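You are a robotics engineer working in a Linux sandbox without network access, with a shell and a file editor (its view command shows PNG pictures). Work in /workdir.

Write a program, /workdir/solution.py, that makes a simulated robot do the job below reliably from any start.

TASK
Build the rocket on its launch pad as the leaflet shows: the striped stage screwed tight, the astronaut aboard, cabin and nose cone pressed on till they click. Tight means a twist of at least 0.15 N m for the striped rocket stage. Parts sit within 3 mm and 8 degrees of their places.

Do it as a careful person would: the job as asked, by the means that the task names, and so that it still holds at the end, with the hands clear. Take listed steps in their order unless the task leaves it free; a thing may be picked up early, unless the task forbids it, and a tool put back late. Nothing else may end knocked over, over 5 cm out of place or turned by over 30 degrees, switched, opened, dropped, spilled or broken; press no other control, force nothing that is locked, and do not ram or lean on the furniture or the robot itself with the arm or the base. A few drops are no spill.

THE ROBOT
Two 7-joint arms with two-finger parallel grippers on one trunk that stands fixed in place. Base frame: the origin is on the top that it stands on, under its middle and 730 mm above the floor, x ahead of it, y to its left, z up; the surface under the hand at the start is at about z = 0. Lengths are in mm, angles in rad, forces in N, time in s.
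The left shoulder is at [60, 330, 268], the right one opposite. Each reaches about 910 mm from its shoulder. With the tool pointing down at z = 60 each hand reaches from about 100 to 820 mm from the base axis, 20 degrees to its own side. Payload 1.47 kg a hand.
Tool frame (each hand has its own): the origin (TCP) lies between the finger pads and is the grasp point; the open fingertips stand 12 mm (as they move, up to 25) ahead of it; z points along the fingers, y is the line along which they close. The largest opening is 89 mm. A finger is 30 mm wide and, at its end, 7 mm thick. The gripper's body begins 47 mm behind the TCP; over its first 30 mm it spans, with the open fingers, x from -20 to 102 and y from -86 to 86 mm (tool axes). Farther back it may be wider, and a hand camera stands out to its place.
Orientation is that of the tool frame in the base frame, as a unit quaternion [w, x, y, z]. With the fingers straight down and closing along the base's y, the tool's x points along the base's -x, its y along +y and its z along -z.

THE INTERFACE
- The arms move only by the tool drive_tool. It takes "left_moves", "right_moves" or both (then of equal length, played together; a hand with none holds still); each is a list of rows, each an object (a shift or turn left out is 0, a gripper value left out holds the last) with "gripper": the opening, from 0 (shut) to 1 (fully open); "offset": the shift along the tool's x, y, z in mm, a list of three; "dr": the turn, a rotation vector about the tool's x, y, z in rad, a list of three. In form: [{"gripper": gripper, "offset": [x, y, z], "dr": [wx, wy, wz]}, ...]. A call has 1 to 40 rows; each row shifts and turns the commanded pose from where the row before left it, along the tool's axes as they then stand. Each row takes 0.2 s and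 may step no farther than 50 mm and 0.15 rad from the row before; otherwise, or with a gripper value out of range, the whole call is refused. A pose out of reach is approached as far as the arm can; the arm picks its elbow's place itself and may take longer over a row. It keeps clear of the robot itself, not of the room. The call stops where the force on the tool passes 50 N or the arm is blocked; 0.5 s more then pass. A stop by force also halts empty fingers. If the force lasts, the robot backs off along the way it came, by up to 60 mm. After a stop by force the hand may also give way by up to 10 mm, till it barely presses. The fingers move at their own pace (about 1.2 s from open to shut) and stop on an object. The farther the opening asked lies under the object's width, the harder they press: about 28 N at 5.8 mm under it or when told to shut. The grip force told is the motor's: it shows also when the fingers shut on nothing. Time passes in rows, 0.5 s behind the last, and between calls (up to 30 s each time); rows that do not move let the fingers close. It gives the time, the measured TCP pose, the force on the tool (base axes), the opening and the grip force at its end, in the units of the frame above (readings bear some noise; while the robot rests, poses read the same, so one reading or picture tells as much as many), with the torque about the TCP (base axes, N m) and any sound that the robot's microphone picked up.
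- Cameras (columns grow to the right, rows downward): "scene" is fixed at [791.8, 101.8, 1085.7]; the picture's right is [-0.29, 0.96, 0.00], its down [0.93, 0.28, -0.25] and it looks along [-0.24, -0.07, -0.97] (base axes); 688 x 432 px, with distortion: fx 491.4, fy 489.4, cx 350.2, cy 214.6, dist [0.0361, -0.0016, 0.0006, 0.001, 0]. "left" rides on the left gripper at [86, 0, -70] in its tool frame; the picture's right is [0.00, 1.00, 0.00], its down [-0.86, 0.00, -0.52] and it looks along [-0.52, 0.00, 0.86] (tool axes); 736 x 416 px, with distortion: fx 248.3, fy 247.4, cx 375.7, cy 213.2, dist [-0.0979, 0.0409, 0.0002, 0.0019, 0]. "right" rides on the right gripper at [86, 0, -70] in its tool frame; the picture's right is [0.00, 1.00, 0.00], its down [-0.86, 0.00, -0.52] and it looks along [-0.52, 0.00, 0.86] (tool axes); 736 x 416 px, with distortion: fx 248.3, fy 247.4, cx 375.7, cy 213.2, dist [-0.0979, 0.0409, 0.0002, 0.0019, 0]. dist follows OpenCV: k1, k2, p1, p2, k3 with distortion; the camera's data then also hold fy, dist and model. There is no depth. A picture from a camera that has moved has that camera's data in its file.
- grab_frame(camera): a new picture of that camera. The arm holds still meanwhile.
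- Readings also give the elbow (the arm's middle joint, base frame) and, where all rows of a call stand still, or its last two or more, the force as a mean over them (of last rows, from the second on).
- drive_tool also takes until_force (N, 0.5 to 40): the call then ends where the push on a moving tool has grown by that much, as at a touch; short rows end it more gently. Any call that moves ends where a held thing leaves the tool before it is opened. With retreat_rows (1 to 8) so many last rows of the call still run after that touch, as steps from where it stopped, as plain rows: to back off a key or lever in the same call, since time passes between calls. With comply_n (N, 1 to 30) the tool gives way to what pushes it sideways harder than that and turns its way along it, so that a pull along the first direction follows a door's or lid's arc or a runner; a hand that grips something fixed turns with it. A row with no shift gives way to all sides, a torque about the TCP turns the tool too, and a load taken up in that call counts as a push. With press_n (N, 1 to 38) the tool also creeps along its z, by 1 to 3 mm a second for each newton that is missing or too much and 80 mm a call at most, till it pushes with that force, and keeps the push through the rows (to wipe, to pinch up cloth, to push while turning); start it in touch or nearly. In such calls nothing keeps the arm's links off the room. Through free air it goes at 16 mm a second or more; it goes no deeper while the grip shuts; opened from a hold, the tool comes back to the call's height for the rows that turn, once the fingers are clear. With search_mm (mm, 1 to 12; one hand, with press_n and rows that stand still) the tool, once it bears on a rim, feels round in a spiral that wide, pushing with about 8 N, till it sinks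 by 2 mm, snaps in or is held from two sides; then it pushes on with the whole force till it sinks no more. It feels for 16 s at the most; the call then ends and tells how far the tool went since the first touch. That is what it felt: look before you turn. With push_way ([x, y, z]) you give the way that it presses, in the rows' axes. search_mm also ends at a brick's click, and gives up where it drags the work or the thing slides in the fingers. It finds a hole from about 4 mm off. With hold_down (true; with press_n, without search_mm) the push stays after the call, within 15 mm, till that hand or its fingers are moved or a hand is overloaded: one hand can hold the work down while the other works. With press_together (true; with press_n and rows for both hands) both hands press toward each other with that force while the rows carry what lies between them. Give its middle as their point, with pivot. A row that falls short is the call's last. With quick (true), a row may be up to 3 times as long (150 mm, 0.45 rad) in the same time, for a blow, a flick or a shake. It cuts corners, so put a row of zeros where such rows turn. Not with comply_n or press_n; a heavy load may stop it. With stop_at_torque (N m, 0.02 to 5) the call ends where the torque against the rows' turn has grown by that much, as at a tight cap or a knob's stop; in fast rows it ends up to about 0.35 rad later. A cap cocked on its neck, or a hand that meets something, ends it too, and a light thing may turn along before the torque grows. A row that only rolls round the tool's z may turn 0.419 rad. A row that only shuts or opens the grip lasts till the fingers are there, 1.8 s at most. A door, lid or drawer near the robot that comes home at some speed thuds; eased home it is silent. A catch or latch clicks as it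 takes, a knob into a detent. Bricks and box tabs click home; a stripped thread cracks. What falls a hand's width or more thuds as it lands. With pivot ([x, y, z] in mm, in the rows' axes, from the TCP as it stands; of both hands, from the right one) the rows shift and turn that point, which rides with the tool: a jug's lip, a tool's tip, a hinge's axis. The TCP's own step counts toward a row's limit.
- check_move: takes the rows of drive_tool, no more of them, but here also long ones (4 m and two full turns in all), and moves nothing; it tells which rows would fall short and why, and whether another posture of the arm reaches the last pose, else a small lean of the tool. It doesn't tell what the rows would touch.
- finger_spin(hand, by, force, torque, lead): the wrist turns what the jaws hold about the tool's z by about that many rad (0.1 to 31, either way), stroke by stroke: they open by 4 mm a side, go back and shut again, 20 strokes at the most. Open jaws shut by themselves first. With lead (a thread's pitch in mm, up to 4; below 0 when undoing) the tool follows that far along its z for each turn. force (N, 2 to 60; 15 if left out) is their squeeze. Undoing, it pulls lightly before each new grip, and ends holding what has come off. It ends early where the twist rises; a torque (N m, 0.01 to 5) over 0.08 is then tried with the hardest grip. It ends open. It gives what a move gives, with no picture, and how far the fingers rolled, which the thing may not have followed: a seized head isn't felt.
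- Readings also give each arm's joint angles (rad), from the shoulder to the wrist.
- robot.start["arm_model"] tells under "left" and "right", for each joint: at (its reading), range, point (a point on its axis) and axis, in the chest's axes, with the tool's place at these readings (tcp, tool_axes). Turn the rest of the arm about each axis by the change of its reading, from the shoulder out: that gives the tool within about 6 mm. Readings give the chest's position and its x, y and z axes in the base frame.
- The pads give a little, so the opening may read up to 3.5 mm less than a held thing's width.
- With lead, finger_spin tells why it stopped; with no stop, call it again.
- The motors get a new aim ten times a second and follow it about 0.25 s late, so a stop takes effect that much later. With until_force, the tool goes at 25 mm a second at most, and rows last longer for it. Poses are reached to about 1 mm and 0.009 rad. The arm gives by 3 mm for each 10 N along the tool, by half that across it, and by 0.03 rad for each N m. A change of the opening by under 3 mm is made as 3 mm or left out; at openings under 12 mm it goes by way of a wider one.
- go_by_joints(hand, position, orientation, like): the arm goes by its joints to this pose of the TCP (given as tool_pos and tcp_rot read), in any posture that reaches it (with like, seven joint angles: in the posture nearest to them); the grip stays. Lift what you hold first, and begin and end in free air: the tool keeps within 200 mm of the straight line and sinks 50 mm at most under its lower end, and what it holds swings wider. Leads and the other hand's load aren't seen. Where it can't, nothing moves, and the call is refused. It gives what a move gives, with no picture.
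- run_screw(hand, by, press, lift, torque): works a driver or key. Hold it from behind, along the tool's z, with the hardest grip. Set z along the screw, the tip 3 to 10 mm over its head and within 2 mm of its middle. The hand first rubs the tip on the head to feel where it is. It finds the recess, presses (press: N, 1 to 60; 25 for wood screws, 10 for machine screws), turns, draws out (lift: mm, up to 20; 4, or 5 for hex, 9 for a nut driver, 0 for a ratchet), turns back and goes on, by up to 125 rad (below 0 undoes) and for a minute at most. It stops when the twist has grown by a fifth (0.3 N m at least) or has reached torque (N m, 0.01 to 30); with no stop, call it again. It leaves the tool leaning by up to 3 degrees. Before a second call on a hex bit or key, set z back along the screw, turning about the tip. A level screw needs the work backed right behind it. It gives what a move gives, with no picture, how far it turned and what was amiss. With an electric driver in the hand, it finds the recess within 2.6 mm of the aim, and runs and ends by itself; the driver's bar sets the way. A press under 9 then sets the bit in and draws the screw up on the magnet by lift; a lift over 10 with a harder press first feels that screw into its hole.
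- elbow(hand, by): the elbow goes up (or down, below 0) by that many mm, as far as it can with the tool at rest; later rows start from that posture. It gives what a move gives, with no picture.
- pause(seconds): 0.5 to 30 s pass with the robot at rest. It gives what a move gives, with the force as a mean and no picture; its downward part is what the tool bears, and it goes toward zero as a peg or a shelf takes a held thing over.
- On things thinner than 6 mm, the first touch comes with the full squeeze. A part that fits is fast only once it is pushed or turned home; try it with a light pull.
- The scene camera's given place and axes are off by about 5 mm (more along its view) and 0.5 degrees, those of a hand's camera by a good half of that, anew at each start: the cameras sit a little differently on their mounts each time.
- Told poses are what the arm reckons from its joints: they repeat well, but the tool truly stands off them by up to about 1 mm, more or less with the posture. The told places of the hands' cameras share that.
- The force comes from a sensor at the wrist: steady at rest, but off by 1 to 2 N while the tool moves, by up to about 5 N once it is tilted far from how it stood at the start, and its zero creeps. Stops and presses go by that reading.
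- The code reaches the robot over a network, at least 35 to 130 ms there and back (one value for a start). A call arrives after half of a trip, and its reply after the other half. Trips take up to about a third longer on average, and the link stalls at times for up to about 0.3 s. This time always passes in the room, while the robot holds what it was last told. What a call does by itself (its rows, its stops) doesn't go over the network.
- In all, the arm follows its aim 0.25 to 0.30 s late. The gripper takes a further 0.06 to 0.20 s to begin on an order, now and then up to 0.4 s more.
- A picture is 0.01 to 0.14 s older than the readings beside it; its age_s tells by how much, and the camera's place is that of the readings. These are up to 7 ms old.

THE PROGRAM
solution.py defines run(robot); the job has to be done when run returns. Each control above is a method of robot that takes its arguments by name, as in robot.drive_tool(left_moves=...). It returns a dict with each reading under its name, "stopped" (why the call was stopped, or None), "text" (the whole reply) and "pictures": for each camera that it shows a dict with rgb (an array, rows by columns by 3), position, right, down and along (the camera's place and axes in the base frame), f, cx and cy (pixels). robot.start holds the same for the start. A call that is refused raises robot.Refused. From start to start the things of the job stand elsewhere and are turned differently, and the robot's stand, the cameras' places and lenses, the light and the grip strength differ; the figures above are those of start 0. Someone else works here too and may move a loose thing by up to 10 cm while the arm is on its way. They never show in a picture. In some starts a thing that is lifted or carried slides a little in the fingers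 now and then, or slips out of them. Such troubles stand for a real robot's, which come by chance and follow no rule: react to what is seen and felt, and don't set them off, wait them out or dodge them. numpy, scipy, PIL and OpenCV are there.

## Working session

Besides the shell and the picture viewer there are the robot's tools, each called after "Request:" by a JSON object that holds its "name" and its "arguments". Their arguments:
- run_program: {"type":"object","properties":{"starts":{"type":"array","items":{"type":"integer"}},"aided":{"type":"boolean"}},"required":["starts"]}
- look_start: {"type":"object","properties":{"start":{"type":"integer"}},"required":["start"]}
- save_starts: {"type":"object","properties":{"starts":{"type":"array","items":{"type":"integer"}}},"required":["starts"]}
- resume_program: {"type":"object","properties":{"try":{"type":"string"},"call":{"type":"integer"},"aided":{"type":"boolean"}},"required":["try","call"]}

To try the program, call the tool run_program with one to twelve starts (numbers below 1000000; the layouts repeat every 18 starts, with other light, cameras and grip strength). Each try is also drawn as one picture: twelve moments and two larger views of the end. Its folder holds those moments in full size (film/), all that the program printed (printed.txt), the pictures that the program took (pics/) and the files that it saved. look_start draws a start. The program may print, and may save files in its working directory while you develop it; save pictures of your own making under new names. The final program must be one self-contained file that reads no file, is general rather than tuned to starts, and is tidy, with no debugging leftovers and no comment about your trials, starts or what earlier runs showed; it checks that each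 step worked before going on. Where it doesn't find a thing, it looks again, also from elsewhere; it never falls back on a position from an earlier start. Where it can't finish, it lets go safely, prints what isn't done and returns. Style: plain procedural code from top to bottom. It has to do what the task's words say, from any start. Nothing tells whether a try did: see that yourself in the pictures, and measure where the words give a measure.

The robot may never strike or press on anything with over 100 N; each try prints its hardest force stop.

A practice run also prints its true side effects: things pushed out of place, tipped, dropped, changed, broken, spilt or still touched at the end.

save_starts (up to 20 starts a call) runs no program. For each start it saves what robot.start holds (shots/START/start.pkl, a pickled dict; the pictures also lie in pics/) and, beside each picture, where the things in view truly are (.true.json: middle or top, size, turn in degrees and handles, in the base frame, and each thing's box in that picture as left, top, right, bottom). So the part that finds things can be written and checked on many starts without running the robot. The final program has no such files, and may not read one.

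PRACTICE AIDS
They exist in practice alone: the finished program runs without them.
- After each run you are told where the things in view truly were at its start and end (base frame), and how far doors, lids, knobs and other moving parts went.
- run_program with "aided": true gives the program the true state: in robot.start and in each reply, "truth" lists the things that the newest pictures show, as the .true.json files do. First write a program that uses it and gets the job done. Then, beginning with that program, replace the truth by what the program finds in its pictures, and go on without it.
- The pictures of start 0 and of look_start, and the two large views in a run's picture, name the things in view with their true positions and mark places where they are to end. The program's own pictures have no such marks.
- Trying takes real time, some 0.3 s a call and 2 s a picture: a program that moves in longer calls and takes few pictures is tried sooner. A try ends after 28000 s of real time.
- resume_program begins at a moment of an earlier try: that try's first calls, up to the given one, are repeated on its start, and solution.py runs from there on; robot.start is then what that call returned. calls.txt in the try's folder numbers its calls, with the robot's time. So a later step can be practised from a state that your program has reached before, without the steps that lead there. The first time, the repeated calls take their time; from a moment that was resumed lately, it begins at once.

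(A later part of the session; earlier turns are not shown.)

```bash
cd /workdir && cat src/a_head.py src/b_shapes.py src/c_parts.py
```

```text
"""Builds the toy rocket on its launch pad with two arms.

Lengths are in mm, angles in rad, forces in N. A pose is a 4 x 4 matrix. Every part is found by
fitting its known shape to the edges in pictures of the hand cameras: where it lies, how it sits
in the fingers and where it has come to rest on the rocket.
"""
import itertools

import cv2
import numpy as np
from scipy.optimize import linear_sum_assignment
from scipy.spatial.transform import Rotation

X, Y, Z = np.eye(3)
HANDS = ("left", "right")


# ------------------------------------------------------------------------------------ geometry

def unit(v):
    v = np.asarray(v, float)
    return v / (np.linalg.norm(v, axis=-1, keepdims=True) + 1e-12)


def turn(vector):
    """Rotation matrix of a rotation vector."""
    return cv2.Rodrigues(np.asarray(vector, float))[0]


def turn_vector(matrix):
    return Rotation.from_matrix(matrix).as_rotvec()


def frame(origin=(0, 0, 0), axes=np.eye(3)):
    pose = np.eye(4)
    pose[:3, :3], pose[:3, 3] = axes, origin
    return pose


def shift(x=0.0, y=0.0, z=0.0):
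    return frame((x, y, z))


def spin(angle, axis=Z):
    return frame(axes=turn(angle * axis))


def inverse(pose):
    return frame(-pose[:3, :3].T @ pose[:3, 3], pose[:3, :3].T)


def carry(pose, points):
    return points @ pose[:3, :3].T + pose[:3, 3]


def angle_between(a, b):
    return float(np.arccos(np.clip(unit(a) @ unit(b), -1, 1)))


def swing(a, b):
    """The smallest rotation that takes direction a to direction b."""
    normal = np.cross(unit(a), unit(b))
    if np.linalg.norm(normal) < 1e-9:
        normal = np.cross(a, X if abs(a[0]) < 0.9 else Y)
    return turn(unit(normal) * angle_between(a, b))


def wrap(angle, period=2 * np.pi):
    return (angle + period / 2) % period - period / 2


def heading(vector):
    return float(np.arctan2(vector[1], vector[0]))


def level(angle):
    """The horizontal direction with this heading."""
    return np.array([np.cos(angle), np.sin(angle), 0.0])


def moved(pose, step, about):
    """The pose shifted by step[:3] and turned by the rotation vector step[3:] about a point."""
    rotation = turn(step[3:])
    return frame(about + step[:3] - rotation @ about, rotation) @ pose


# -------------------------------------------------------------------------------------- shapes

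def section(polygons):
    """A table of the depth (below 0: distance) of points in a plane figure."""
    corners = np.vstack(polygons)
    pitch = max(0.25, np.ptp(corners, axis=0).max() / 300)
    low, high = corners.min(0) - 24 * pitch, corners.max(0) + 24 * pitch
    grid = np.stack(np.meshgrid(*[np.arange(a, b, pitch) for a, b in zip(low, high)], indexing="ij"), -1)
    distance, inside = np.full(grid.shape[:2], np.inf), np.zeros(grid.shape[:2], bool)
    for polygon in polygons:
        for a, b in zip(polygon, np.roll(polygon, -1, 0)):
            side, offset = b - a, grid - a
            share = np.clip(offset @ side / (side @ side + 1e-12), 0, 1)
            distance = np.minimum(distance, np.linalg.norm(offset - share[..., None] * side, axis=-1))
            spanned = (a[1] > grid[..., 1]) != (b[1] > grid[..., 1])
            inside ^= spanned & ((offset[..., 0] * side[1] < offset[..., 1] * side[0]) == (side[1] > 0))
    return dict(low=low, pitch=pitch, table=np.where(inside, distance, -distance).astype(np.float32))


def section_depth(figure, u, v):
    i, j = (u - figure["low"][0]) / figure["pitch"], (v - figure["low"][1]) / figure["pitch"]
    rows, columns = figure["table"].shape
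    ci, cj = np.clip(i, 0, rows - 1), np.clip(j, 0, columns - 1)
    inner, beyond = figure["table"][(ci + 0.5).astype(int), (cj + 0.5).astype(int)], np.hypot(i - ci, j - cj) * figure["pitch"]
    return np.where(beyond > 0, -np.hypot(inner, beyond), inner)


def spread(a, b, spacing):
    """Evenly spaced points between a and b."""
    count = max(1, round(np.linalg.norm(b - a) / spacing))
    return a + (np.arange(count)[:, None] + 0.5) / count * (b - a)


def circle(radius, height, spacing):
    count = max(12, round(2 * np.pi * radius / spacing))
    out = np.array([level(a) for a in (np.arange(count) + 0.5) * 2 * np.pi / count])
    return radius * out + height * Z, out


def lathe(corners, spacing=2.5, clear=False):
    """A turned piece. Its outline runs from the bottom up and outside first, as (radius, height,
    colour of the side that begins there); sides without a colour are not looked for."""
    outline = np.array([corner[:2] for corner in corners], float)
    paints = [corner[2] for corner in corners]
    sides = np.roll(outline, -1, 0) - outline
    normals = unit(sides[:, ::-1] * [1, -1])
    piece = dict(edges=[], walls=[], skin=[], clear=clear, cut=False, frame=None)
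    for k, (radius, height) in enumerate(outline):
        sharp = normals[k] @ normals[k - 1] < 0.68 or paints[k] != paints[k - 1]
        if radius > 0 and sharp and (paints[k] or paints[k - 1]):
            points, out = circle(radius, height, spacing)
            piece["edges"].append(np.hstack([points, np.cross(Z, out)]))
        if paints[k]:
            if normals[k, 0] > 0.3:
                piece["walls"] += [[*at, *normals[k]] for at in spread(outline[k], outline[k] + sides[k], spacing)]
            for r, z in spread(outline[k], outline[k] + sides[k], 2.4 * spacing):
                points, out = circle(r, z, 2.8 * spacing)
                piece["skin"] += [(p, normals[k, 0] * o + normals[k, 1] * Z, paints[k]) for p, o in zip(points, out)]
    mirrored = np.vstack([outline, outline[::-1] * [-1, 1]])
    solid = outline[0, 0] == 0 and outline[-1, 0] == 0
    piece["figure"] = section([np.delete(mirrored, [len(outline), -1], 0) if solid else outline])
    piece["corners"] = np.vstack([circle(r, z, max(r, 1) / 4)[0] for r, z in outline])
    return piece


def prism(polygons, low, high, paint, pose=np.eye(4), spacing=2.5, cut=False):
    """A piece of even thickness: counter-clockwise polygons in x and y, from z = low to high."""
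    polygons = [np.array(polygon, float) for polygon in polygons]
    piece = dict(edges=[], walls=[], skin=[], clear=False, cut=cut, frame=inverse(pose), span=(low, high),
                 figure=section(polygons))
    lines, skin = [], []
    for polygon in polygons:
        for a, b in zip(polygon, np.roll(polygon, -1, 0)):
            lines += [(np.r_[a, low], np.r_[b, low]), (np.r_[a, high], np.r_[b, high]), (np.r_[a, low], np.r_[a, high])]
            for at in spread(a, b, 2.4 * spacing):
                skin += [(p, np.cross(unit(np.r_[b - a, 0]), Z)) for p in spread(np.r_[at, low], np.r_[at, high], 2.4 * spacing)]
    corners = np.vstack(polygons)
    for at in itertools.product(*[spread(a, b, 2.4 * spacing)[:, 0] for a, b in zip(corners.min(0)[:, None], corners.max(0)[:, None])]):
        if section_depth(piece["figure"], *np.array(at)) > 1:
            skin += [(np.r_[at, low], -Z), (np.r_[at, high], Z)]
    if paint:
        for a, b in lines:
            points = carry(pose, spread(a, b, spacing))
            piece["edges"].append(np.hstack([points, np.tile(pose[:3, :3] @ unit(b - a), (len(points), 1))]))
        piece["skin"] = [] if cut else [(carry(pose, p), pose[:3, :3] @ n, paint) for p, n in skin]
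    piece["corners"] = carry(pose, np.array([a for line in lines for a in line]))
    return piece


def rectangle(x0, x1, y0, y1):
    return [(x0, y0), (x1, y0), (x1, y1), (x0, y1)]


def piece_depth(piece, points):
    if piece["frame"] is None:
        return section_depth(piece["figure"], np.hypot(points[..., 0], points[..., 1]), points[..., 2])
    local = carry(piece["frame"], points)
    across = section_depth(piece["figure"], local[..., 0], local[..., 1])
    along = np.minimum(local[..., 2] - piece["span"][0], piece["span"][1] - local[..., 2])
    return np.where((across < 0) & (along < 0), -np.hypot(across, along), np.minimum(across, along))


def depth(shape, points, opaque=False):
    """How deep points lie in a shape (below 0: how far outside it)."""
    result = np.full(points.shape[:-1], -np.inf)
    for piece in shape["pieces"]:
        if not (opaque and piece["clear"]):
            inner = piece_depth(piece, points)
            result = np.minimum(result, -inner) if piece["cut"] else np.maximum(result, inner)
    return result


def assemble(*pieces):
    """A shape from pieces, with the edges and the coloured points that lie on its outside."""
    shape = dict(pieces=pieces)
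    edges = [np.zeros((0, 6))]
    for piece in pieces:
        for points in piece["edges"]:
            keep = np.ones(len(points), bool)
            for other in pieces:
                if other is not piece and not piece["cut"]:
                    keep &= piece_depth(other, points[:, :3] * [0.99, 0.99, 1] if other["cut"] else points[:, :3]) < (-0.3 if other["cut"] else 0.3)
            edges.append(points[keep])
    skin = [spot for piece in pieces for spot in piece["skin"]]
    spots, normals = (np.array([spot[k] for spot in skin]).reshape(-1, 3) for k in (0, 1))
    outside = np.flatnonzero((depth(shape, spots + 0.8 * normals) < 0) & (depth(shape, spots - 0.6 * normals) > 0))
    outside = np.random.default_rng(0).permutation(outside)
    corners = np.vstack([piece["corners"] for piece in pieces if not piece["cut"]])
    middle = (corners.min(0) + corners.max(0)) / 2
    shape.update(edges=np.vstack(edges), walls=np.array([w for piece in pieces for w in piece["walls"]]).reshape(-1, 4),
                 spots=spots[outside], normals=normals[outside], paints=np.array([spot[2] for spot in skin])[outside],
                 corners=corners, middle=middle, radius=np.linalg.norm(corners - middle, axis=1).max())
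    return shape


def outline(shape, eye):
    """Points and directions of a shape's edges, and of its round walls as seen from an eye."""
    r, z, out, up = shape["walls"].T
    cosine = (r - up * (eye[2] - z) / out) / (np.hypot(*eye[:2]) + 1e-9)
    seen = np.abs(cosine) < 0.98
    parts = [shape["edges"]]
    for sign in (1, -1):
        angle = heading(eye) + sign * np.arccos(cosine[seen])
        c, s = np.cos(angle), np.sin(angle)
        parts.append(np.c_[r[seen] * c, r[seen] * s, z[seen], -up[seen] * c, -up[seen] * s, out[seen]])
    both = np.vstack(parts)
    return both[:, :3], both[:, 3:]


def hidden(points, eye, solids):
    """Which points are hidden from the eye by the solids, given as (shape, pose, least depth)."""
    covered = np.zeros(len(points), bool)
    for shape, pose, least in solids:
        back = inverse(pose)
        local, source = carry(back, points), carry(back, eye)
        rays = unit(source - local)
        closest = ((shape["middle"] - local) * rays).sum(1)
        half = np.sqrt(np.maximum((shape["radius"] + 2) ** 2 - ((shape["middle"] - local) ** 2).sum(1) + closest ** 2, 0))
        near, far = np.maximum(closest - half, 0.8), np.minimum(closest + half, np.linalg.norm(source - local, axis=1))
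        hit = np.flatnonzero((far > near) & ~covered)
        if len(hit):
            along = near[hit, None] + (far - near)[hit, None] * np.linspace(0, 1, 36) ** 1.3
            samples = (local[hit, None] + along[..., None] * rays[hit, None]).astype(np.float32)
            covered[hit] = depth(shape, samples, opaque=True).max(1) > least
    return covered


# --------------------------------------------------------------------------- the kit and the hand

UPRIGHT = frame(axes=np.array([X, Z, -Y]).T)
SIDEWAYS = frame(axes=np.array([Y, Z, X]).T)
T_SLOT = np.array([(13.2, -4.9), (17.9, -4.9), (17.9, -2.3), (23.9, -2.3), (23.9, 2.3), (17.9, 2.3), (17.9, 4.9), (13.2, 4.9)])
BOARD = prism([rectangle(-120, 120, -140, 140)], 0, 12, "slate", spacing=7)

SHAPES = {
    "pad": assemble(
        lathe([(0, 0, None), (68, 0, None), (68, 10.5, None), (67.2, 11, "grey"), (59.95, 12.1, "yellow"), (57.25, 12.1, "grey"),
               (31.2, 12.1, "steel"), (0, 12.1, None)], 4),
        prism([rectangle(-6, 6, -6, 6)], 12, 84.4, "steel"),
        lathe([(0, 84, None), (4, 84, None), (4, 91, "steel"), (4, 101.8, "steel"), (3, 104.4, "steel"), (0, 104.4, None)], 1.5)),
    "nozzle": assemble(lathe([(8.7, 0, "black"), (20.7, 0, "black"), (20.7, 8, "black"), (14, 24, "black"), (8.7, 24, None)], 2)),
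    "tail": assemble(
        lathe([(0, 0, "white"), (24.1, 0, "white"), (24.1, 44, "white"), (0, 44, None)]),
        prism([T_SLOT @ turn(k * np.pi / 2 * Z)[:2, :2] for k in range(4)], 4.7, 44.01, "white", cut=True),
        prism([rectangle(-6.15, 6.15, -6.15, 6.15)], -0.01, 44.01, "white", cut=True)),
    "fin": assemble(
        prism([[(4.1, 22.8), (12, 20.6), (34, 0), (45, 0), (45, 32.3), (22, 55.6), (11.2, 60.2), (4.1, 60.2)]], -2.05, 2.05, "red", UPRIGHT, 2),
        prism([rectangle(0, 4.1, 22.8, 60.2)], -4.68, 4.68, "red", UPRIGHT, 2)),
    "ring": assemble(lathe([(8.8, 0, "blue"), (26, 0, "blue"), (26, 9.9, "blue"), (8.8, 9.9, None)])),
    "stage": assemble(lathe([(4.5, 0, "white"), (24, 0, "white"), (24, 30, "red"), (24, 37.9, "white"), (24, 50, "white"),
                             (17, 50, "white"), (17, 55.5, "white"), (15.5, 57, "white"), (0, 57, None), (0, 16, None), (4.5, 16, None)])),
    "cabin": assemble(
        lathe([(0, 7, None), (17.3, 7, None), (17.3, 0, "blue"), (24, 0, "blue"), (24, 11.8, "bluish"), (11.9, 11.8, "bluish"), (11.9, 16.7, "blue"),
               (9.7, 16.7, "blue"), (9.7, 11.8, "blue"), (0, 11.8, None)]),
        lathe([(21, 11.8, None), (24, 11.8, "glass"), (24, 40, "glass"), (21, 40, None)], clear=True)),
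    "astronaut": assemble(lathe([(0, 0, "orange"), (8.9, 0, "orange"), (8.9, 4.6, "orange"), (7.75, 8.6, "orange"), (8.75, 23.5, "orange"),
                                 (5.7, 29.9, "white"), (7.0, 32.4, "white"), (7.9, 34.9, "black"), (7.9, 39.5, "white"),
                                 (7.6, 42, "white"), (4.3, 46, "white"), (0, 46, None)], 1.5)),
    "nose": assemble(lathe([(24.4, 0, "red"), (27.45, 0, "red"), (27.6, 10, "red"), (26.1, 20, "red"), (23.25, 30, "red"), (19.25, 40, "red"),
                            (14.5, 50, "red"), (8.5, 60, "red"), (1.1, 69.4, "red"), (0, 69.4, None), (0, 30, None), (12.2, 30, None),
                            (12.2, 7, "red"), (24.4, 7, None)])),
    "hull board": assemble(BOARD),
    "fin board": assemble(BOARD, prism([rectangle(-95, -25, -90, 110)], 12, 34, "wood", spacing=6)),
    "leaflet": assemble(prism([[(-92, 0), (96, 0), (10, 180)]], -205, 205, None, SIDEWAYS),
                        prism([[(-94, 0), (52, 259), (50, 260), (-96, 1)]], -210, 210, "paper", SIDEWAYS, 12)),
    "stand": assemble(lathe([(0, 0, None), (52, 0, None), (52, 70, None), (25, 100, None), (25, 900, None), (0, 900, None)]),
                      *[prism([circle(66, 0, 25)[0][:, :2] + (60, y)], 0, 150, None) for y in (-330, 330)]),
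}
FINS = ("fin 1", "fin 2", "fin 3", "fin 4")

CAMERA_MOUNT = frame((86, 0, -70), np.array([[0, 1, 0], [-0.8559, 0, -0.5172], [-0.5172, 0, 0.8559]]).T)
FINGER = assemble(prism([[(0, 0), (0, -42), (6, -60), (40, -85), (52, -68), (22, -42), (10, -38), (10, -17), (7.5, -15), (7.5, 0)]],
                        -15, 15, None, SIDEWAYS))
FULL_GAP = 89.0

# The outline of an open finger as the hand's camera sees it: lines in the tool frame, with the way out of the finger.
FINGER_LINES = np.array([((-14.9, 44.4, -22), (-14.9, 44.4, 6), -2 * X), ((-10, 44.4, 9.7), (10, 44.4, 9.7), 2 * Z),
                         ((14, 47.2, 10.2), (14, 50, 10.2), Z), ((14, 52.3, -3), (14, 52.3, 9), Y), ((14, 53.4, -26), (14, 53.4, -11), Y)])
FINGER_POINTS, FINGER_TANGENTS, FINGER_OUTWARD = np.array([(point, unit(b - a), out) for side in (1, -1) for a, b, out in FINGER_LINES * [1, side, 1]
                                                           for point in spread(a, b, 1.5)]).transpose(1, 0, 2)

STATE = {"mount error": {camera: np.eye(4) for camera in HANDS + ("scene",)}, "things": {}, "aim": {},
         "held": dict.fromkeys(HANDS), "tare": dict.fromkeys(HANDS, np.zeros(6)), "clicks": 0, "table": {},
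         "not there": [], "not reached": [], "rocket": []}


def kind_of(name):
    return "fin" if name in FINS else name


def finger_reach(gap):
    """How far the fingertips stand ahead of the TCP at an opening."""
    return float(np.sqrt(55 ** 2 - (gap / 2 - 9) ** 2) - 29.8)


def finger_poses(gap):
    return [spin(angle) @ shift(0, gap / 2, finger_reach(gap)) for angle in (0, np.pi)]


def hand_balls(gap):
    """Balls (x, y, z, radius) in the tool frame that cover the hand."""
    finger = [(x, 3.5, z, 3.5) for x in (-11.5, -4, 4, 11.5) for z in (-3.5, -10)]
    finger += [(x, 6.5, z, 7) for x in (-9, 0, 9) for z in (-18, -27, -36)] + [(0, 14, -50, 17), (0, 27, -64, 17), (0, 37, -74, 19)]
    balls = [(x, side * (y + gap / 2), z + finger_reach(gap), r) for x, y, z, r in finger for side in (1, -1)]
    balls += [(x, y, -58, 13) for x in (-12, 12) for y in (-42, -21, 0, 21, 42)] + [(0, y, -82, 31) for y in (-27, 0, 27)]
    balls += [(0, y, z, 41) for y in (-18, 18) for z in (-112, -145)] + [(0, 0, -180, 48)]
    balls += [(92, 0, -81, 25), (68, 0, -98, 14), (50, 0, -110, 14)]
    return np.array(balls, float)
```

```bash
cd /workdir && cat src/d_vision.py src/f_look.py
```

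```text
# ------------------------------------------------------------------------------------ pictures

def make_view(picture, camera):
    """What is kept of a picture. A hand camera's place is reckoned from the tool's, as the arm's moves are."""
    u, _, v = np.linalg.svd(np.array([picture["right"], picture["down"], picture["along"]], float).T)
    told = frame(picture["position"], u @ v)
    rgb = cv2.GaussianBlur(np.asarray(picture["rgb"], np.float32), (0, 0), 0.6)
    view = dict(camera=camera, told=told, rgb=rgb, focal=np.array([picture["f"], picture.get("fy", picture["f"])]),
                centre=np.array([picture["cx"], picture["cy"]]), dist=picture.get("dist", np.zeros(5)), blockers=[])
    if camera in HANDS:
        view["tool"] = frame(STATE["now"][camera + "_tool_pos"], told[:3, :3] @ CAMERA_MOUNT[:3, :3].T)
        view["told"] = view["tool"] @ CAMERA_MOUNT
        view["blockers"] = [(FINGER, view["tool"] @ pose, -1.2) for pose in finger_poses(finger_gap(camera))]
    mask_robot(view)
    return view


def camera_pose(view):
    return view["told"] @ STATE["mount error"][view["camera"]]


def project(view, points):
    local = carry(inverse(camera_pose(view)), points)
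    x, y = (local[..., k] / np.maximum(local[..., 2], 1) for k in (0, 1))
    k1, k2, p1, p2, k3 = view["dist"]
    square = np.minimum(x * x + y * y, 4)
    radial = 1 + square * (k1 + square * (k2 + square * k3))
    bent = [x * radial + 2 * p1 * x * y + p2 * (square + 2 * x * x), y * radial + p1 * (square + 2 * y * y) + 2 * p2 * x * y]
    return np.stack(bent, -1) * view["focal"] + view["centre"]


def in_picture(view, pixels, margin=3):
    """Which pixels lie in the picture and are not taken by the palm or the other arm."""
    rows, columns = view["rgb"].shape[:2]
    u, v = (np.clip(pixels[..., k], 0, size - 1).astype(int) for k, size in enumerate((columns, rows)))
    return (u > margin) & (v > margin) & (u < columns - margin) & (v < rows - margin) & (view["unobstructed"][v, u] > 0)


def sample(image, pixels):
    pixels = pixels.astype(np.float32).reshape(len(pixels), -1, 2)
    return cv2.remap(image, pixels[..., 0], pixels[..., 1], cv2.INTER_LINEAR, borderMode=cv2.BORDER_REPLICATE)


def seen_outline(view, shape, pose, others=(), riders=()):
    """The visible points of a shape's outline, with their directions. Others may hide it. Riders are
    shapes that go with it, with their poses in its frame."""
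    eye, seen = camera_pose(view)[:3, 3], []
    group = [(shape, pose, 0.4)] + [(rider, pose @ offset, 0.4) for rider, offset in riders]
    for member, place, _ in group:
        points, tangents = outline(member, carry(inverse(place), eye))
        points, tangents = carry(place, points), tangents @ place[:3, :3].T
        keep = in_picture(view, project(view, points)) & (np.abs((unit(eye - points) * tangents).sum(1)) < 0.97)
        seen.append(np.hstack([points, tangents])[keep])
    seen = np.vstack(seen)
    seen = seen[~hidden(seen[:, :3], eye, [*view["blockers"], *group, *others])]
    return seen[:, :3], seen[:, 3:]


def match_edges(view, points, tangents, reach):
    """Looks across the outline for the picture's edges. Gives for each point the pixels that it
    moves across its edge for a mm along x, y and z, the pixels to that edge and its clearness."""
    if len(points) == 0:
        return np.zeros((0, 3)), np.zeros(0), np.zeros(0)
    pixels = project(view, points[:, None] + 0.1 * np.vstack([np.zeros(3), np.eye(3)]))
    slopes = (pixels[:, 1:] - pixels[:, :1]) / 0.1
    along = unit(np.einsum("ni,nij->nj", tangents, slopes))
    across = along[:, ::-1] * [1, -1]
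    offsets = np.arange(-reach - 1, reach + 1.1, 0.5)
    line = pixels[:, :1] + offsets[:, None] * across[:, None]
    before, after = (sample(view["rgb"], line + side * along[:, None]) for side in (-0.8, 0.8))
    colour = (before + after) / 2
    change = np.linalg.norm(colour[:, 2:] - colour[:, :-2], axis=2)
    clean = change - 0.6 * np.linalg.norm(after - before, axis=2)[:, 1:-1]
    contrast = np.maximum(clean - 1.0, 0) / (0.035 * colour[:, 1:-1].mean(2) + 3.5)
    peak = (change[:, 1:-1] >= change[:, :-2]) & (change[:, 1:-1] > change[:, 2:])
    clearness = (contrast / (contrast + 1))[:, 1:-1] * peak
    best = np.argmax(clearness * np.exp(-0.9 * (offsets[2:-2] / reach) ** 2), 1)
    rows = np.arange(len(points))
    a, b, c = (change[rows, best + k] for k in range(3))
    distance = offsets[2:-2][best] + np.clip(0.25 * (a - c) / np.minimum(a - 2 * b + c, -1e-6), -0.25, 0.25)
    return np.einsum("nij,nj->ni", slopes, across), distance, clearness[rows, best]


def edge_rows(view, points, tangents, reach, about):
    """Weighted equations for a step of the outline: its shift, and its turn about a point."""
    slopes, distance, clearness = match_edges(view, points, tangents, reach)
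    weight = clearness / (1 + (distance / (0.4 * reach)) ** 2) / (0.4 + 0.25 * reach)
    return np.hstack([slopes, np.cross(points - about, slopes)]) * weight[:, None], distance * weight


def fit(shape, pose, views, reaches, slack, axes=np.eye(3), others=(), riders=()):
    """Moves a shape till its outline lies on the edges in the views, which are looked for within
    each reach in turn. The slack tells how far it may be from the given pose, along and about the axes."""
    stiffness = np.kron(np.eye(2), axes.T) / np.array(slack)[:, None]
    gone = np.zeros(6)
    for reach in reaches:
        seen = [(view, carry(inverse(pose), points), tangents @ pose[:3, :3])
                for view in views for points, tangents in [seen_outline(view, shape, pose, others, riders)]]
        for _ in range(2):
            middle = carry(pose, shape["middle"])
            blocks = [edge_rows(view, carry(pose, points), tangents @ pose[:3, :3].T, reach, middle) for view, points, tangents in seen]
            blocks.append((stiffness, -stiffness @ gone))
            step = np.linalg.lstsq(np.vstack([b[0] for b in blocks]), np.concatenate([b[1] for b in blocks]), rcond=None)[0]
            pose, gone = moved(pose, step, middle), gone + step
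    return pose


def scan(shape, pose, views, changes, others=(), riders=()):
    """Of some changes to a shape's pose, in its own frame, the one that lays its outline on the most edges. Gives that pose."""
    scores, choices = np.zeros(len(changes)), pose @ changes
    for view in views:
        points, tangents = seen_outline(view, shape, pose, others, riders)
        some = slice(None, None, len(points) // 300 + 1)
        ends = [carry(inverse(pose), points[some] + step * tangents[some]) for step in (0, 0.1)]
        for first in range(0, len(choices) * bool(len(points)), 500):
            chunk = choices[first:first + 500]
            pixels, ahead = (project(view, end @ chunk[:, :3, :3].transpose(0, 2, 1) + chunk[:, None, :3, 3]) for end in ends)
            along = unit(ahead - pixels)
            left, right, before, after = (sample(view["rgb"], pixels + side * way) for way in (along[..., ::-1] * [1, -1], along) for side in (1.2, -1.2))
            contrast = np.maximum(np.linalg.norm(left - right, axis=2) - np.linalg.norm(before - after, axis=2) - 1, 0) / (0.035 * left.mean(2) + 3.5)
            scores[first:first + 500] += (contrast / (contrast + 1) * in_picture(view, pixels)).sum(1)
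    return choices[scores.argmax()]


# ------------------------------------------------------------------------------------- looking

def pose_of(name):
    return STATE["things"][name]["pose"]


def middle_of(name):
    return carry(pose_of(name), STATE["things"][name]["shape"]["middle"])


def note(name, pose):
    thing = STATE["things"].setdefault(name, dict(kind=kind_of(name), shape=SHAPES[kind_of(name)]))
    thing["pose"] = frame(pose[:3, 3], turn(turn_vector(pose[:3, :3])))


def solids(but=(), near=None, within=400):
    """The things that may hide something, as hidden() takes them."""
    return [(thing["shape"], thing["pose"], 0.5) for name, thing in STATE["things"].items()
            if name not in but and (near is None or np.linalg.norm(middle_of(name) - near) < within + thing["shape"]["radius"])]


def sight_fingers(views):
    """Finds roughly how the hands' cameras sit on their mounts, from where the open fingers show dark."""
    steps = np.arange(-9, 9.1, 0.6)
    shifts = np.array(list(itertools.product(steps, steps, 1.3 * steps[::3])))
    for hand in HANDS:
        own = [view for view in views if view["camera"] == hand]
        STATE["mount error"][hand] = np.eye(4)
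        if own:
            image, tool = np.mean([view["rgb"].mean(2) for view in own], 0), own[0]["tool"]
            points = carry(tool, FINGER_POINTS) - (shifts @ own[0]["told"][:3, :3].T)[:, None]
            outside, inside = (sample(image, project(own[0], points + way * FINGER_OUTWARD @ tool[:3, :3].T)) for way in (0.7, -0.7))
            STATE["mount error"][hand] = shift(*shifts[(outside - inside).sum(1).argmax()])


def calibrate(names, views, reaches):
    """Finds how the cameras sit on their mounts, from the open fingers and from flat-standing things
    in their views, along with the places of those things."""
    cameras = sorted({view["camera"] for view in views})
    slack = np.concatenate([[20, 20, 0.7, 0.002, 0.002, 0.5]] * len(names) + [[4, 4, 4, 0.008, 0.008, 0.008]] * len(cameras) + [[0.3] * 3] * len(views))
    gone = np.zeros(len(slack))
    for reach in reaches:
        rows, values = [np.diag(1 / slack)], [-gone / slack]
        for (k, view), (n, name) in itertools.product(enumerate(views), enumerate(names)):
            eye, origin = camera_pose(view), pose_of(name)[:3, 3]
            mount, own = 6 * (len(names) + cameras.index(view["camera"])), 6 * (len(names) + len(cameras)) + 3 * k
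            points, tangents = seen_outline(view, SHAPES[name], pose_of(name), solids([name], origin, 250))
            block, value = edge_rows(view, points + gone[own:own + 3], tangents, reach, origin)
            along, about = block[:, :3], block[:, 3:] + np.cross(origin - eye[:3, 3], block[:, :3])
            row = np.zeros((len(block), len(slack)))
            row[:, 6 * n:6 * n + 6], row[:, own:own + 3] = block, along
            row[:, mount:mount + 6] = -np.hstack([along @ eye[:3, :3], about @ eye[:3, :3]])
            rows.append(row)
            values.append(value)
        for view in (view for view in views if view["camera"] in HANDS):
            eye, mount = camera_pose(view), 6 * (len(names) + cameras.index(view["camera"]))
            block, value = edge_rows(view, carry(view["tool"], FINGER_POINTS), FINGER_TANGENTS @ view["tool"][:3, :3].T, min(reach, 3), eye[:3, 3])
            row = np.zeros((len(block), len(slack)))
            row[:, mount:mount + 6] = -block @ np.kron(np.eye(2), eye[:3, :3])
            rows.append(row)
            values.append(value)
        step = np.linalg.lstsq(np.vstack(rows), np.concatenate(values), rcond=None)[0]
        gone += step
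        steps = step[:6 * (len(names) + len(cameras))].reshape(-1, 6)
        for name, own in zip(names, steps):
            STATE["things"][name]["pose"] = moved(pose_of(name), own, pose_of(name)[:3, 3])
        for camera, own in zip(cameras, steps[len(names):]):
            STATE["mount error"][camera] = STATE["mount error"][camera] @ frame(own[:3], turn(own[3:]))


def visit(hand, choices, least=15, prices=0):
    """Goes to the easiest of some tool poses. Gives its index, or None if none can be reached."""
    targets, costs = postures(hand, choices, load=load_of(hand), least=least)
    costs += prices + 0.15 * np.abs(targets - joint_angles(hand)).max(1)
    for k in np.argsort(costs)[:5]:
        if np.isfinite(costs[k]) and travel(hand, choices[k], targets[k]):
            return k
    return None


def park(hand):
    """Takes a hand out of the other's way."""
    side = 1 if hand == "left" else -1
    if side * STATE["aim"][hand][1, 3] < 400 or STATE["aim"][hand][2, 3] < 280:
        visit(hand, [pointing_down((x, side * y, z), np.pi + side * 0.3) for x in (340, 400) for y in (430, 480) for z in (320, 380)])


def nearest_hands(point):
    return sorted(HANDS, key=lambda hand: np.linalg.norm(shoulder_of(hand) - point))


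def look_round(hand, point, stations):
    """Views of a point from stations, each given as its turn from the hand's own side, distance and pitch."""
    facing, views = heading(shoulder_of(hand) - point), []
    for turned, distance, pitch in stations:
        if visit(hand, [looking_at(point, distance + more, facing + turned * factor, pitch + lean)
                        for more in (0, 45) for factor in (0.75, 1.25) for lean in (-0.15, 0.15)]) is not None:
            views.append(snap(hand))
    return views


def look_closely(hand, point):
    """Two close views of a point, from the usual sides or else from wherever the hand can see it."""
    views = look_round(hand, point, ((1.1, 175, 0.1), (-1.1, 175, 0.1)))
    stations = np.array(list(itertools.product((180, 230, 290), np.arange(12) * np.pi / 6, (-0.2, 0.1, 0.4, 0.65))))
    choices = np.array([looking_at(point, *station) for station in stations])
    eyes = (choices @ CAMERA_MOUNT)[:, :3, 3]
    for _ in range(2 - len(views)):
        fair = [k for k, eye in enumerate(eyes) if all(angle_between(eye - point, view["told"][:3, 3] - point) > 0.4 for view in views)
                and not hidden(point[None], eye, solids(set(STATE["things"]) - {"leaflet", "stand"}))[0]]
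        if visit(hand, choices[fair], 10, stations[fair, 0] / 25) is not None:
            views.append(snap(hand))
    return views
```

```bash
cd /workdir && cat src/e_arms.py
```

```text
# ---------------------------------------------------------------------------------------- arms

JOINT_STIFFNESS = np.array([1.5, 1.5, 1.0, 1.0, 1.0, 0.8, 0.8]) * 1e6
TOOL_GIVE = np.array([0.12, 0.12, 0.25])
SHOULDER = 63

# Balls that cover the links: the joint that each rides on, two shifts (along which joint's axis, how far) and the radius.
ARM_BALLS = np.array([(6, 6, 0, 5, 0, 52), (6, 6, -45, 5, 0, 50), (6, 6, -88, 5, 0, 50), (5, 6, 35, 5, 0, 50), (5, 4, 0, 5, 0, 62),
                      (5, 4, 0, 5, -62, 50), (5, 4, -70, 5, -66, 50), (5, 4, -140, 5, -45, 50), (5, 4, -90, 5, 0, 62),
                      (5, 4, -175, 5, 0, 70), (5, 4, -260, 5, 0, 78), (3, 3, -45, 4, 15, 70), (3, 3, 45, 4, 15, 70),
                      (1, 2, 117, 1, 0, 80), (1, 2, 205, 1, 0, 80), (1, 2, 293, 1, 0, 80)])
SHOULDER_BALLS = np.array([(1, 2, up, 1, inward, SHOULDER) for up, inward in ((0, 62), (45, 64), (90, 58), (135, 35))])


class Trouble(Exception):
    """A step that did not work."""


def arm_chain(hand, joints):
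    """Tool poses, and a point on each joint's axis with that axis, for rows of joint angles."""
    model = STATE["arms"][hand]
    rotation, origin = np.tile(np.eye(3), (len(joints), 1, 1)), np.tile(STATE["chest"], (len(joints), 1))
    points, axes = [], []
    for point, axis, angle in zip(np.array(model["point"]), unit(model["axis"]), (joints - model["at"]).T):
        points.append(rotation @ point + origin)
        axes.append(rotation @ axis)
        cross = np.cross(np.eye(3), axis)
        rotation = rotation @ (np.eye(3) + np.sin(angle)[:, None, None] * cross + (1 - np.cos(angle))[:, None, None] * (cross @ cross))
        origin = points[-1] - rotation @ point
    tools = np.tile(np.eye(4), (len(joints), 1, 1))
    tools[:, :3, :3], tools[:, :3, 3] = rotation @ np.array(model["tool_axes"]).T, rotation @ model["tcp"] + origin
    return tools, np.stack(points, 1), np.stack(axes, 1)


def solve_joints(hand, goals, joints, rounds=30, margin=1.0):
    """Joint angles for tool poses, from first guesses whose third joint stays. Also gives how
    awkward each posture is: infinite if it misses its goal or lies at a limit or a singularity."""
    joints, free = joints.copy(), [0, 1, 3, 4, 5, 6]
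    for _ in range(rounds):
        tools, points, axes = arm_chain(hand, joints)
        miss = np.hstack([(goals - tools)[:, :3, 3] / 300, turn_vector(goals[:, :3, :3] @ tools[:, :3, :3].transpose(0, 2, 1))])
        slopes = np.concatenate([np.cross(axes, tools[:, None, :3, 3] - points) / 300, axes], 2)[:, free]
        step = np.linalg.solve(slopes @ slopes.transpose(0, 2, 1) + 2e-3 * np.eye(6), slopes @ miss[..., None])[..., 0]
        joints[:, free] += step * np.minimum(1, 0.5 / (np.abs(step).max(1, keepdims=True) + 1e-9))
    joints[:, ::2] = wrap(joints[:, ::2])
    low, high = np.array(STATE["arms"][hand]["range"]).T
    room = np.minimum(joints - low, high - joints).min(1)
    agility = np.linalg.svd(slopes, compute_uv=False)[:, -1]
    cost = (0.6 * np.abs(joints[:, 2]) + 0.25 * np.abs(joints[:, 4]) + 0.1 * joints[:, 6] ** 2 + 4 * np.maximum(0.6 - room, 0)
            + 12 * np.maximum(0.25 - agility, 0) + np.maximum(450 - points[:, 3, 2], 0) / 150)
    return joints, np.where((np.abs(miss).max(1) < 2e-3) & (room > 0.16 * margin) & (agility > 0.04 + 0.04 * margin) & (joints[:, 3] > 0.5 * margin), cost, np.inf)


def other_hand(hand):
    return HANDS[hand == "left"]


def shoulder_of(hand):
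    return STATE["chest"] + STATE["arms"][hand]["point"][0]


def joint_angles(hand):
    return np.array(STATE["now"][hand + "_joint angles"], float)


def finger_gap(hand):
    return STATE["now"][hand + "_finger_gap"]


def link_balls(points, axes, table):
    """Centres and radii of the balls of a table, for rows of joint places. The left arm mirrors the right."""
    joint, along, across = table[:, [0, 1, 3]].T.astype(int)
    return points[:, joint] + (table[:, 2:3] * axes[:, along] + table[:, 4:5] * axes[:, across]) * axes[:, :1, 2:], table[:, 5]


def arm_balls(hand, joints, gap, load=None):
    """Centres and radii of balls that cover the hand, a load, the forearm and, last, the upper arm, for rows of joint angles."""
    tools, points, axes = arm_chain(hand, joints)
    balls = hand_balls(gap)
    if load:
        spots = carry(load[1], load[0]["spots"])
        balls = np.vstack([balls, np.c_[spots, np.ones(len(spots))][::len(spots) // 40 + 1]])
    centres, radii = link_balls(points, axes, ARM_BALLS)
    return np.hstack([balls[:, :3] @ tools[:, :3, :3].transpose(0, 2, 1) + tools[:, None, :3, 3], centres]), np.r_[balls[:, 3], radii]


def shoulder_balls(hand, joints):
    return link_balls(*arm_chain(hand, joints)[1:], SHOULDER_BALLS)[0]


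def clearances(hand, joints, gap=None, load=None, spare=()):
    """For rows of joint angles, the distances from the arm to the table, to the other arm and to
    each thing that is not spared."""
    centres, radii = arm_balls(hand, joints, finger_gap(hand) if gap is None else gap, load)
    other = other_hand(hand)
    theirs, sizes = arm_balls(other, joint_angles(other)[None], finger_gap(other))
    theirs = [*zip(theirs[0, sizes > 10], sizes[sizes > 10]), *((centre, SHOULDER) for centre in shoulder_balls(other, joint_angles(other)[None])[0])]
    apart = [(np.linalg.norm(centres - centre, axis=-1) - radii - size - 15).min(1) for centre, size in theirs]
    for side, height in itertools.product(HANDS, (-90, -40, 10)):
        distances = np.linalg.norm(centres - shoulder_of(side) - height * Z, axis=-1) - radii - SHOULDER - 10
        apart.append(distances[:, :-3 if side == hand else None].min(1))
    result = [(centres[..., 2] - radii * np.where(radii > 50, 1.4, 1)).min(1), np.min(apart, 0)]
    for name, thing in STATE["things"].items():
        if name not in spare and name not in STATE["held"].values():
            local = carry(inverse(thing["pose"]), centres)
            near = np.linalg.norm(local - thing["shape"]["middle"], axis=-1) < thing["shape"]["radius"] + radii + 60
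            distance = np.full(near.shape, 200.0)
            distance[near] = -depth(thing["shape"], local[near])
            result.append((distance - radii).min(1))
    return np.array(result).T


def clearance(hand, joints, gap=None, load=None, spare=()):
    return clearances(hand, joints, gap, load, spare).min()


def misgivings(hand, joints):
    """The added cost of postures that are like one that was not reached, or that bring the shoulder's
    bulge near the leaflet, there or on the way. Till the leaflet is found, the bulge is kept from the front."""
    cost = np.zeros(len(joints))
    for side, posture in STATE["not reached"]:
        cost += 30 * (side == hand) * np.exp(-((joints - posture)[:, :6] ** 2).sum(1) / 0.15)
    if "leaflet" not in STATE["things"]:
        return cost + 10 * np.maximum(0.1 - joints[:, 0], 0)
    for share, weight in ((0.2, 0.4), (0.4, 0.4), (0.6, 0.4), (0.8, 0.4), (1, 1)):
        centres = shoulder_balls(hand, share * joints + (1 - share) * joint_angles(hand))
        room = -depth(SHAPES["leaflet"], carry(inverse(pose_of("leaflet")), centres)).max(1) - SHOULDER
        cost += weight * (np.maximum(10 - room, 0) / 4) ** 2
    return cost


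def postures(hand, goals, gap=None, load=None, spare=(), least=10):
    """The best posture for each tool pose and its cost, which grows as the clearance shrinks."""
    goals = np.array(goals)
    model = STATE["arms"][hand]
    wrists = goals[:, :3, 3] - 220 * goals[:, :3, 2] - shoulder_of(hand)
    bearing = np.arctan2(wrists[:, 1], wrists[:, 0]) * model["axis"][0][2]
    best, costs = np.zeros((len(goals), 7)), np.full(len(goals), np.inf)
    for elbow, roll, bend in ((0, 0, 1.2), (0, 0, -0.8), (0, 1.4, 1.1), (0, -1.4, 1.1), (0.7, 0.5, 1.2), (-0.7, -0.5, 1.2),
                              (0.7, -1, 1), (-0.7, 1, 1), (-1.2, 0.6, 1.2), (1.2, -0.6, 1.2)):
        open_ = np.flatnonzero(costs > 1.0)
        if len(open_) == 0:
            break
        seeds = np.tile([0, 0.3, elbow, 1.9, roll, bend, 0.0], (len(open_), 1))
        seeds[:, 0] = bearing[open_] - elbow
        twist = arm_chain(hand, seeds)[0][:, :3, :3].transpose(0, 2, 1) @ goals[open_, :3, :3]
        seeds[:, 6] = np.arctan2(twist[:, 1, 0] - twist[:, 0, 1], twist[:, 0, 0] + twist[:, 1, 1]) * np.sign(np.dot(model["axis"][6], model["tool_axes"][2]))
        joints, cost = solve_joints(hand, goals[open_], seeds)
        good = cost < costs[open_]
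        if good.any():
            room = clearances(hand, joints[good], gap, load, spare)
            cost[good] += np.where(room < least, np.inf, (np.maximum(least + 12 - room, 0) / 8) ** 2).sum(1) + misgivings(hand, joints[good])
        better = cost < costs[open_]
        best[open_[better]], costs[open_[better]] = joints[better], cost[better]
    return best, costs


def between(start, end, shares):
    """Poses on the straight way from one pose to another."""
    twist = turn_vector(end[:3, :3] @ start[:3, :3].T)
    return np.array([frame(start[:3, 3] + s * (end - start)[:3, 3], turn(s * twist) @ start[:3, :3]) for s in shares])


def straight_way(hand, joints, end):
    """The postures along a straight move of the tool, or None if the arm can't follow it."""
    start = arm_chain(hand, joints[None])[0][0]
    count = int(np.linalg.norm((end - start)[:3, 3]) / 12) + 2
    way, cost = solve_joints(hand, between(start, end, np.linspace(0, 1, count + 1)[1:]), np.tile(joints, (count, 1)), 12, 0.3)
    return way if np.isfinite(cost).all() and np.abs(np.diff(np.vstack([joints, way]), axis=0)).max() < 0.35 else None


def act(control, **arguments):
    STATE["now"] = getattr(STATE["robot"], control)(**arguments)
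    STATE["clicks"] += "snap" in STATE["now"]["text"]
    for hand, name in STATE["held"].items():
        if name:
            thing = STATE["things"][name]
            if hand + "_moves" in arguments or arguments.get("hand") == hand:
                thing["pose"] = told_pose(hand) @ thing["in hand"]
            if "left the tool" in STATE["now"]["text"] or finger_gap(hand) < 0.4 * thing["width"]:
                STATE["held"][hand], STATE["aim"][hand], thing["fallen"] = None, told_pose(hand), True
                raise Trouble(f"the {name} slipped out of the {hand} hand")
    return STATE["now"]


def told_pose(hand):
    w, x, y, z = STATE["now"][hand + "_tcp_rot"]
    return frame(STATE["now"][hand + "_tool_pos"], Rotation.from_quat([x, y, z, w]).as_matrix())


def drive(hand, goal, pace=40.0, twist=0.12, **options):
    """Moves the tool straight to a pose, by pace mm and twist rad a row at most. Gives the reply."""
    start = STATE["aim"][hand]
    count = int(max(np.linalg.norm((goal - start)[:3, 3]) / pace, np.linalg.norm(turn_vector(goal[:3, :3].T @ start[:3, :3])) / twist)) + 1
    way = between(start, goal, np.linspace(0, 1, count + 1))
    steps = [inverse(a) @ b for a, b in zip(way, way[1:])]
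    rows = [{"offset": step[:3, 3].tolist(), "dr": turn_vector(step[:3, :3]).tolist()} for step in steps]
    for first in range(0, count, 40):
        reply = act("drive_tool", **{hand + "_moves": rows[first:first + 40]}, **options)
        if reply["stopped"]:
            break
    told = told_pose(hand)
    line = unit((goal - start)[:3, 3])
    if reply["stopped"] and "on the row's line" in reply["stopped"]:
        share = line @ (told - start)[:3, 3] / (np.linalg.norm((goal - start)[:3, 3]) + 1e-9)
        STATE["aim"][hand] = between(start, goal, [share])[0]
    elif reply["stopped"] or "press_n" in options:
        STATE["aim"][hand] = told
    else:
        STATE["aim"][hand] = goal
    return reply


def felt(hand):
    """The force and the torque on the tool, beyond what it bore when it last hung free."""
    return np.r_[STATE["now"][hand + "_wrist_force"], STATE["now"][hand + "_wrist_torque"]] - STATE["tare"][hand]


def tare(hand):
    STATE["tare"][hand] = STATE["tare"][hand] + felt(hand)


def bear_down(hand, force, rounds=3):
    """Shifts the commanded pose till the tool pushes straight down with a force. The arm's joints
    give under it, which would otherwise push the work sideways."""
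    for _ in range(rounds):
        excess = felt(hand)[:3] - force * Z
        if np.linalg.norm(excess) < 1.5:
            break
        (tool,), (points,), (axes,) = arm_chain(hand, joint_angles(hand)[None])
        levers = np.cross(axes, tool[:3, 3] - points)
        give = levers.T @ (levers / JOINT_STIFFNESS[:, None]) + tool[:3, :3] * TOOL_GIVE @ tool[:3, :3].T
        drive(hand, shift(*give @ excess) @ STATE["aim"][hand], 2)


def set_gap(hand, gap):
    """Opens or shuts the fingers. Gives the opening that they come to."""
    act("drive_tool", **{hand + "_moves": [{"gripper": float(np.clip(gap / FULL_GAP, 0, 1))}]})
    return finger_gap(hand)


def load_of(hand):
    name = STATE["held"][hand]
    return name and (STATE["things"][name]["shape"], STATE["things"][name]["in hand"])


def plan_travel(hand, goal, target):
    """The lowest free way to a pose and posture: straight up, over by the joints, straight down.
    Gives the poses and postures between the legs."""
    start, joints, load = STATE["aim"][hand], joint_angles(hand), load_of(hand)
    ends = [clearance(hand, q[None], load=load) for q in (joints, target)]
    for margin in (22, 8):
        for height in (0, *range(int(min(start[2, 3], goal[2, 3])) + 25, 480, 25)):
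            over = [shift(z=max(height - pose[2, 3], 0)) @ pose for pose in (start, goal)]
            legs = [straight_way(hand, q, top) if top[2, 3] > pose[2, 3] else q[None]
                    for q, pose, top in zip((joints, target), (start, goal), over)]
            if any(leg is None or clearance(hand, leg, load=load) < min(end, margin) - 2 for leg, end in zip(legs, ends)):
                continue
            across = np.linspace(legs[0][-1], legs[1][-1], int(np.abs(legs[0][-1] - legs[1][-1]).max() / 0.04) + 3)
            if clearance(hand, across, load=load) >= margin:
                return over, legs[1][-1]
    return None


def swing_over(hand, pose, posture):
    """Goes by the joints to a pose and posture, in shorter hops if the whole way is refused. Tells whether it got there."""
    for hops in (1, 3, 8):
        way = np.linspace(joint_angles(hand), posture, hops + 1)[1:]
        try:
            for joints, stop in zip(way, [*arm_chain(hand, way)[0][:-1], pose]):
                x, y, z, w = Rotation.from_matrix(stop[:3, :3]).as_quat().tolist()
                reply = act("go_by_joints", hand=hand, position=stop[:3, 3].tolist(), orientation=[w, x, y, z], like=joints.tolist())
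                STATE["aim"][hand] = told_pose(hand) if reply["stopped"] else stop
                if reply["stopped"]:
                    return False
            return True
        except STATE["robot"].Refused:
            continue
    return False


def travel(hand, goal, target):
    """Takes the hand to a pose and posture through free air. Where it can't go on, it turns back. Tells whether it got there."""
    plan = plan_travel(hand, goal, target)
    if plan is None:
        return False
    (first, second), posture = plan
    if first[2, 3] > STATE["aim"][hand][2, 3]:
        drive(hand, first)
    origin = STATE["aim"][hand], joint_angles(hand)
    if not swing_over(hand, second, posture):
        swing_over(hand, *origin)
    elif second[2, 3] > goal[2, 3] and drive(hand, goal)["stopped"]:
        drive(hand, second)
    elif np.linalg.norm((told_pose(hand) - goal)[:3, 3]) < 4:
        return True
    print('not reached', hand, goal[:3, 3].round(), target)  # DEV
    STATE["not reached"].append((hand, target))
    return False


def pointing_down(position, yaw, pitch=0.0):
    """A tool pose whose camera looks along the heading yaw; pitch raises the camera's side."""
    return shift(*position) @ spin(yaw) @ spin(np.pi + pitch, Y)


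def looking_at(point, distance, yaw, pitch=0.0):
    """The tool pose from which the hand's camera has a point in the middle of its picture."""
    return pointing_down(point, yaw, pitch) @ shift(*-carry(CAMERA_MOUNT, distance * Z))


def snap(camera):
    return make_view(STATE["robot"].grab_frame(camera=camera)["pictures"][camera], camera)


def begin(robot):
    STATE.update(robot=robot, now=robot.start, arms=robot.start["arm_model"], chest=np.array(robot.start["chest position"], float))
    for hand in HANDS:
        STATE["aim"][hand] = told_pose(hand)
```

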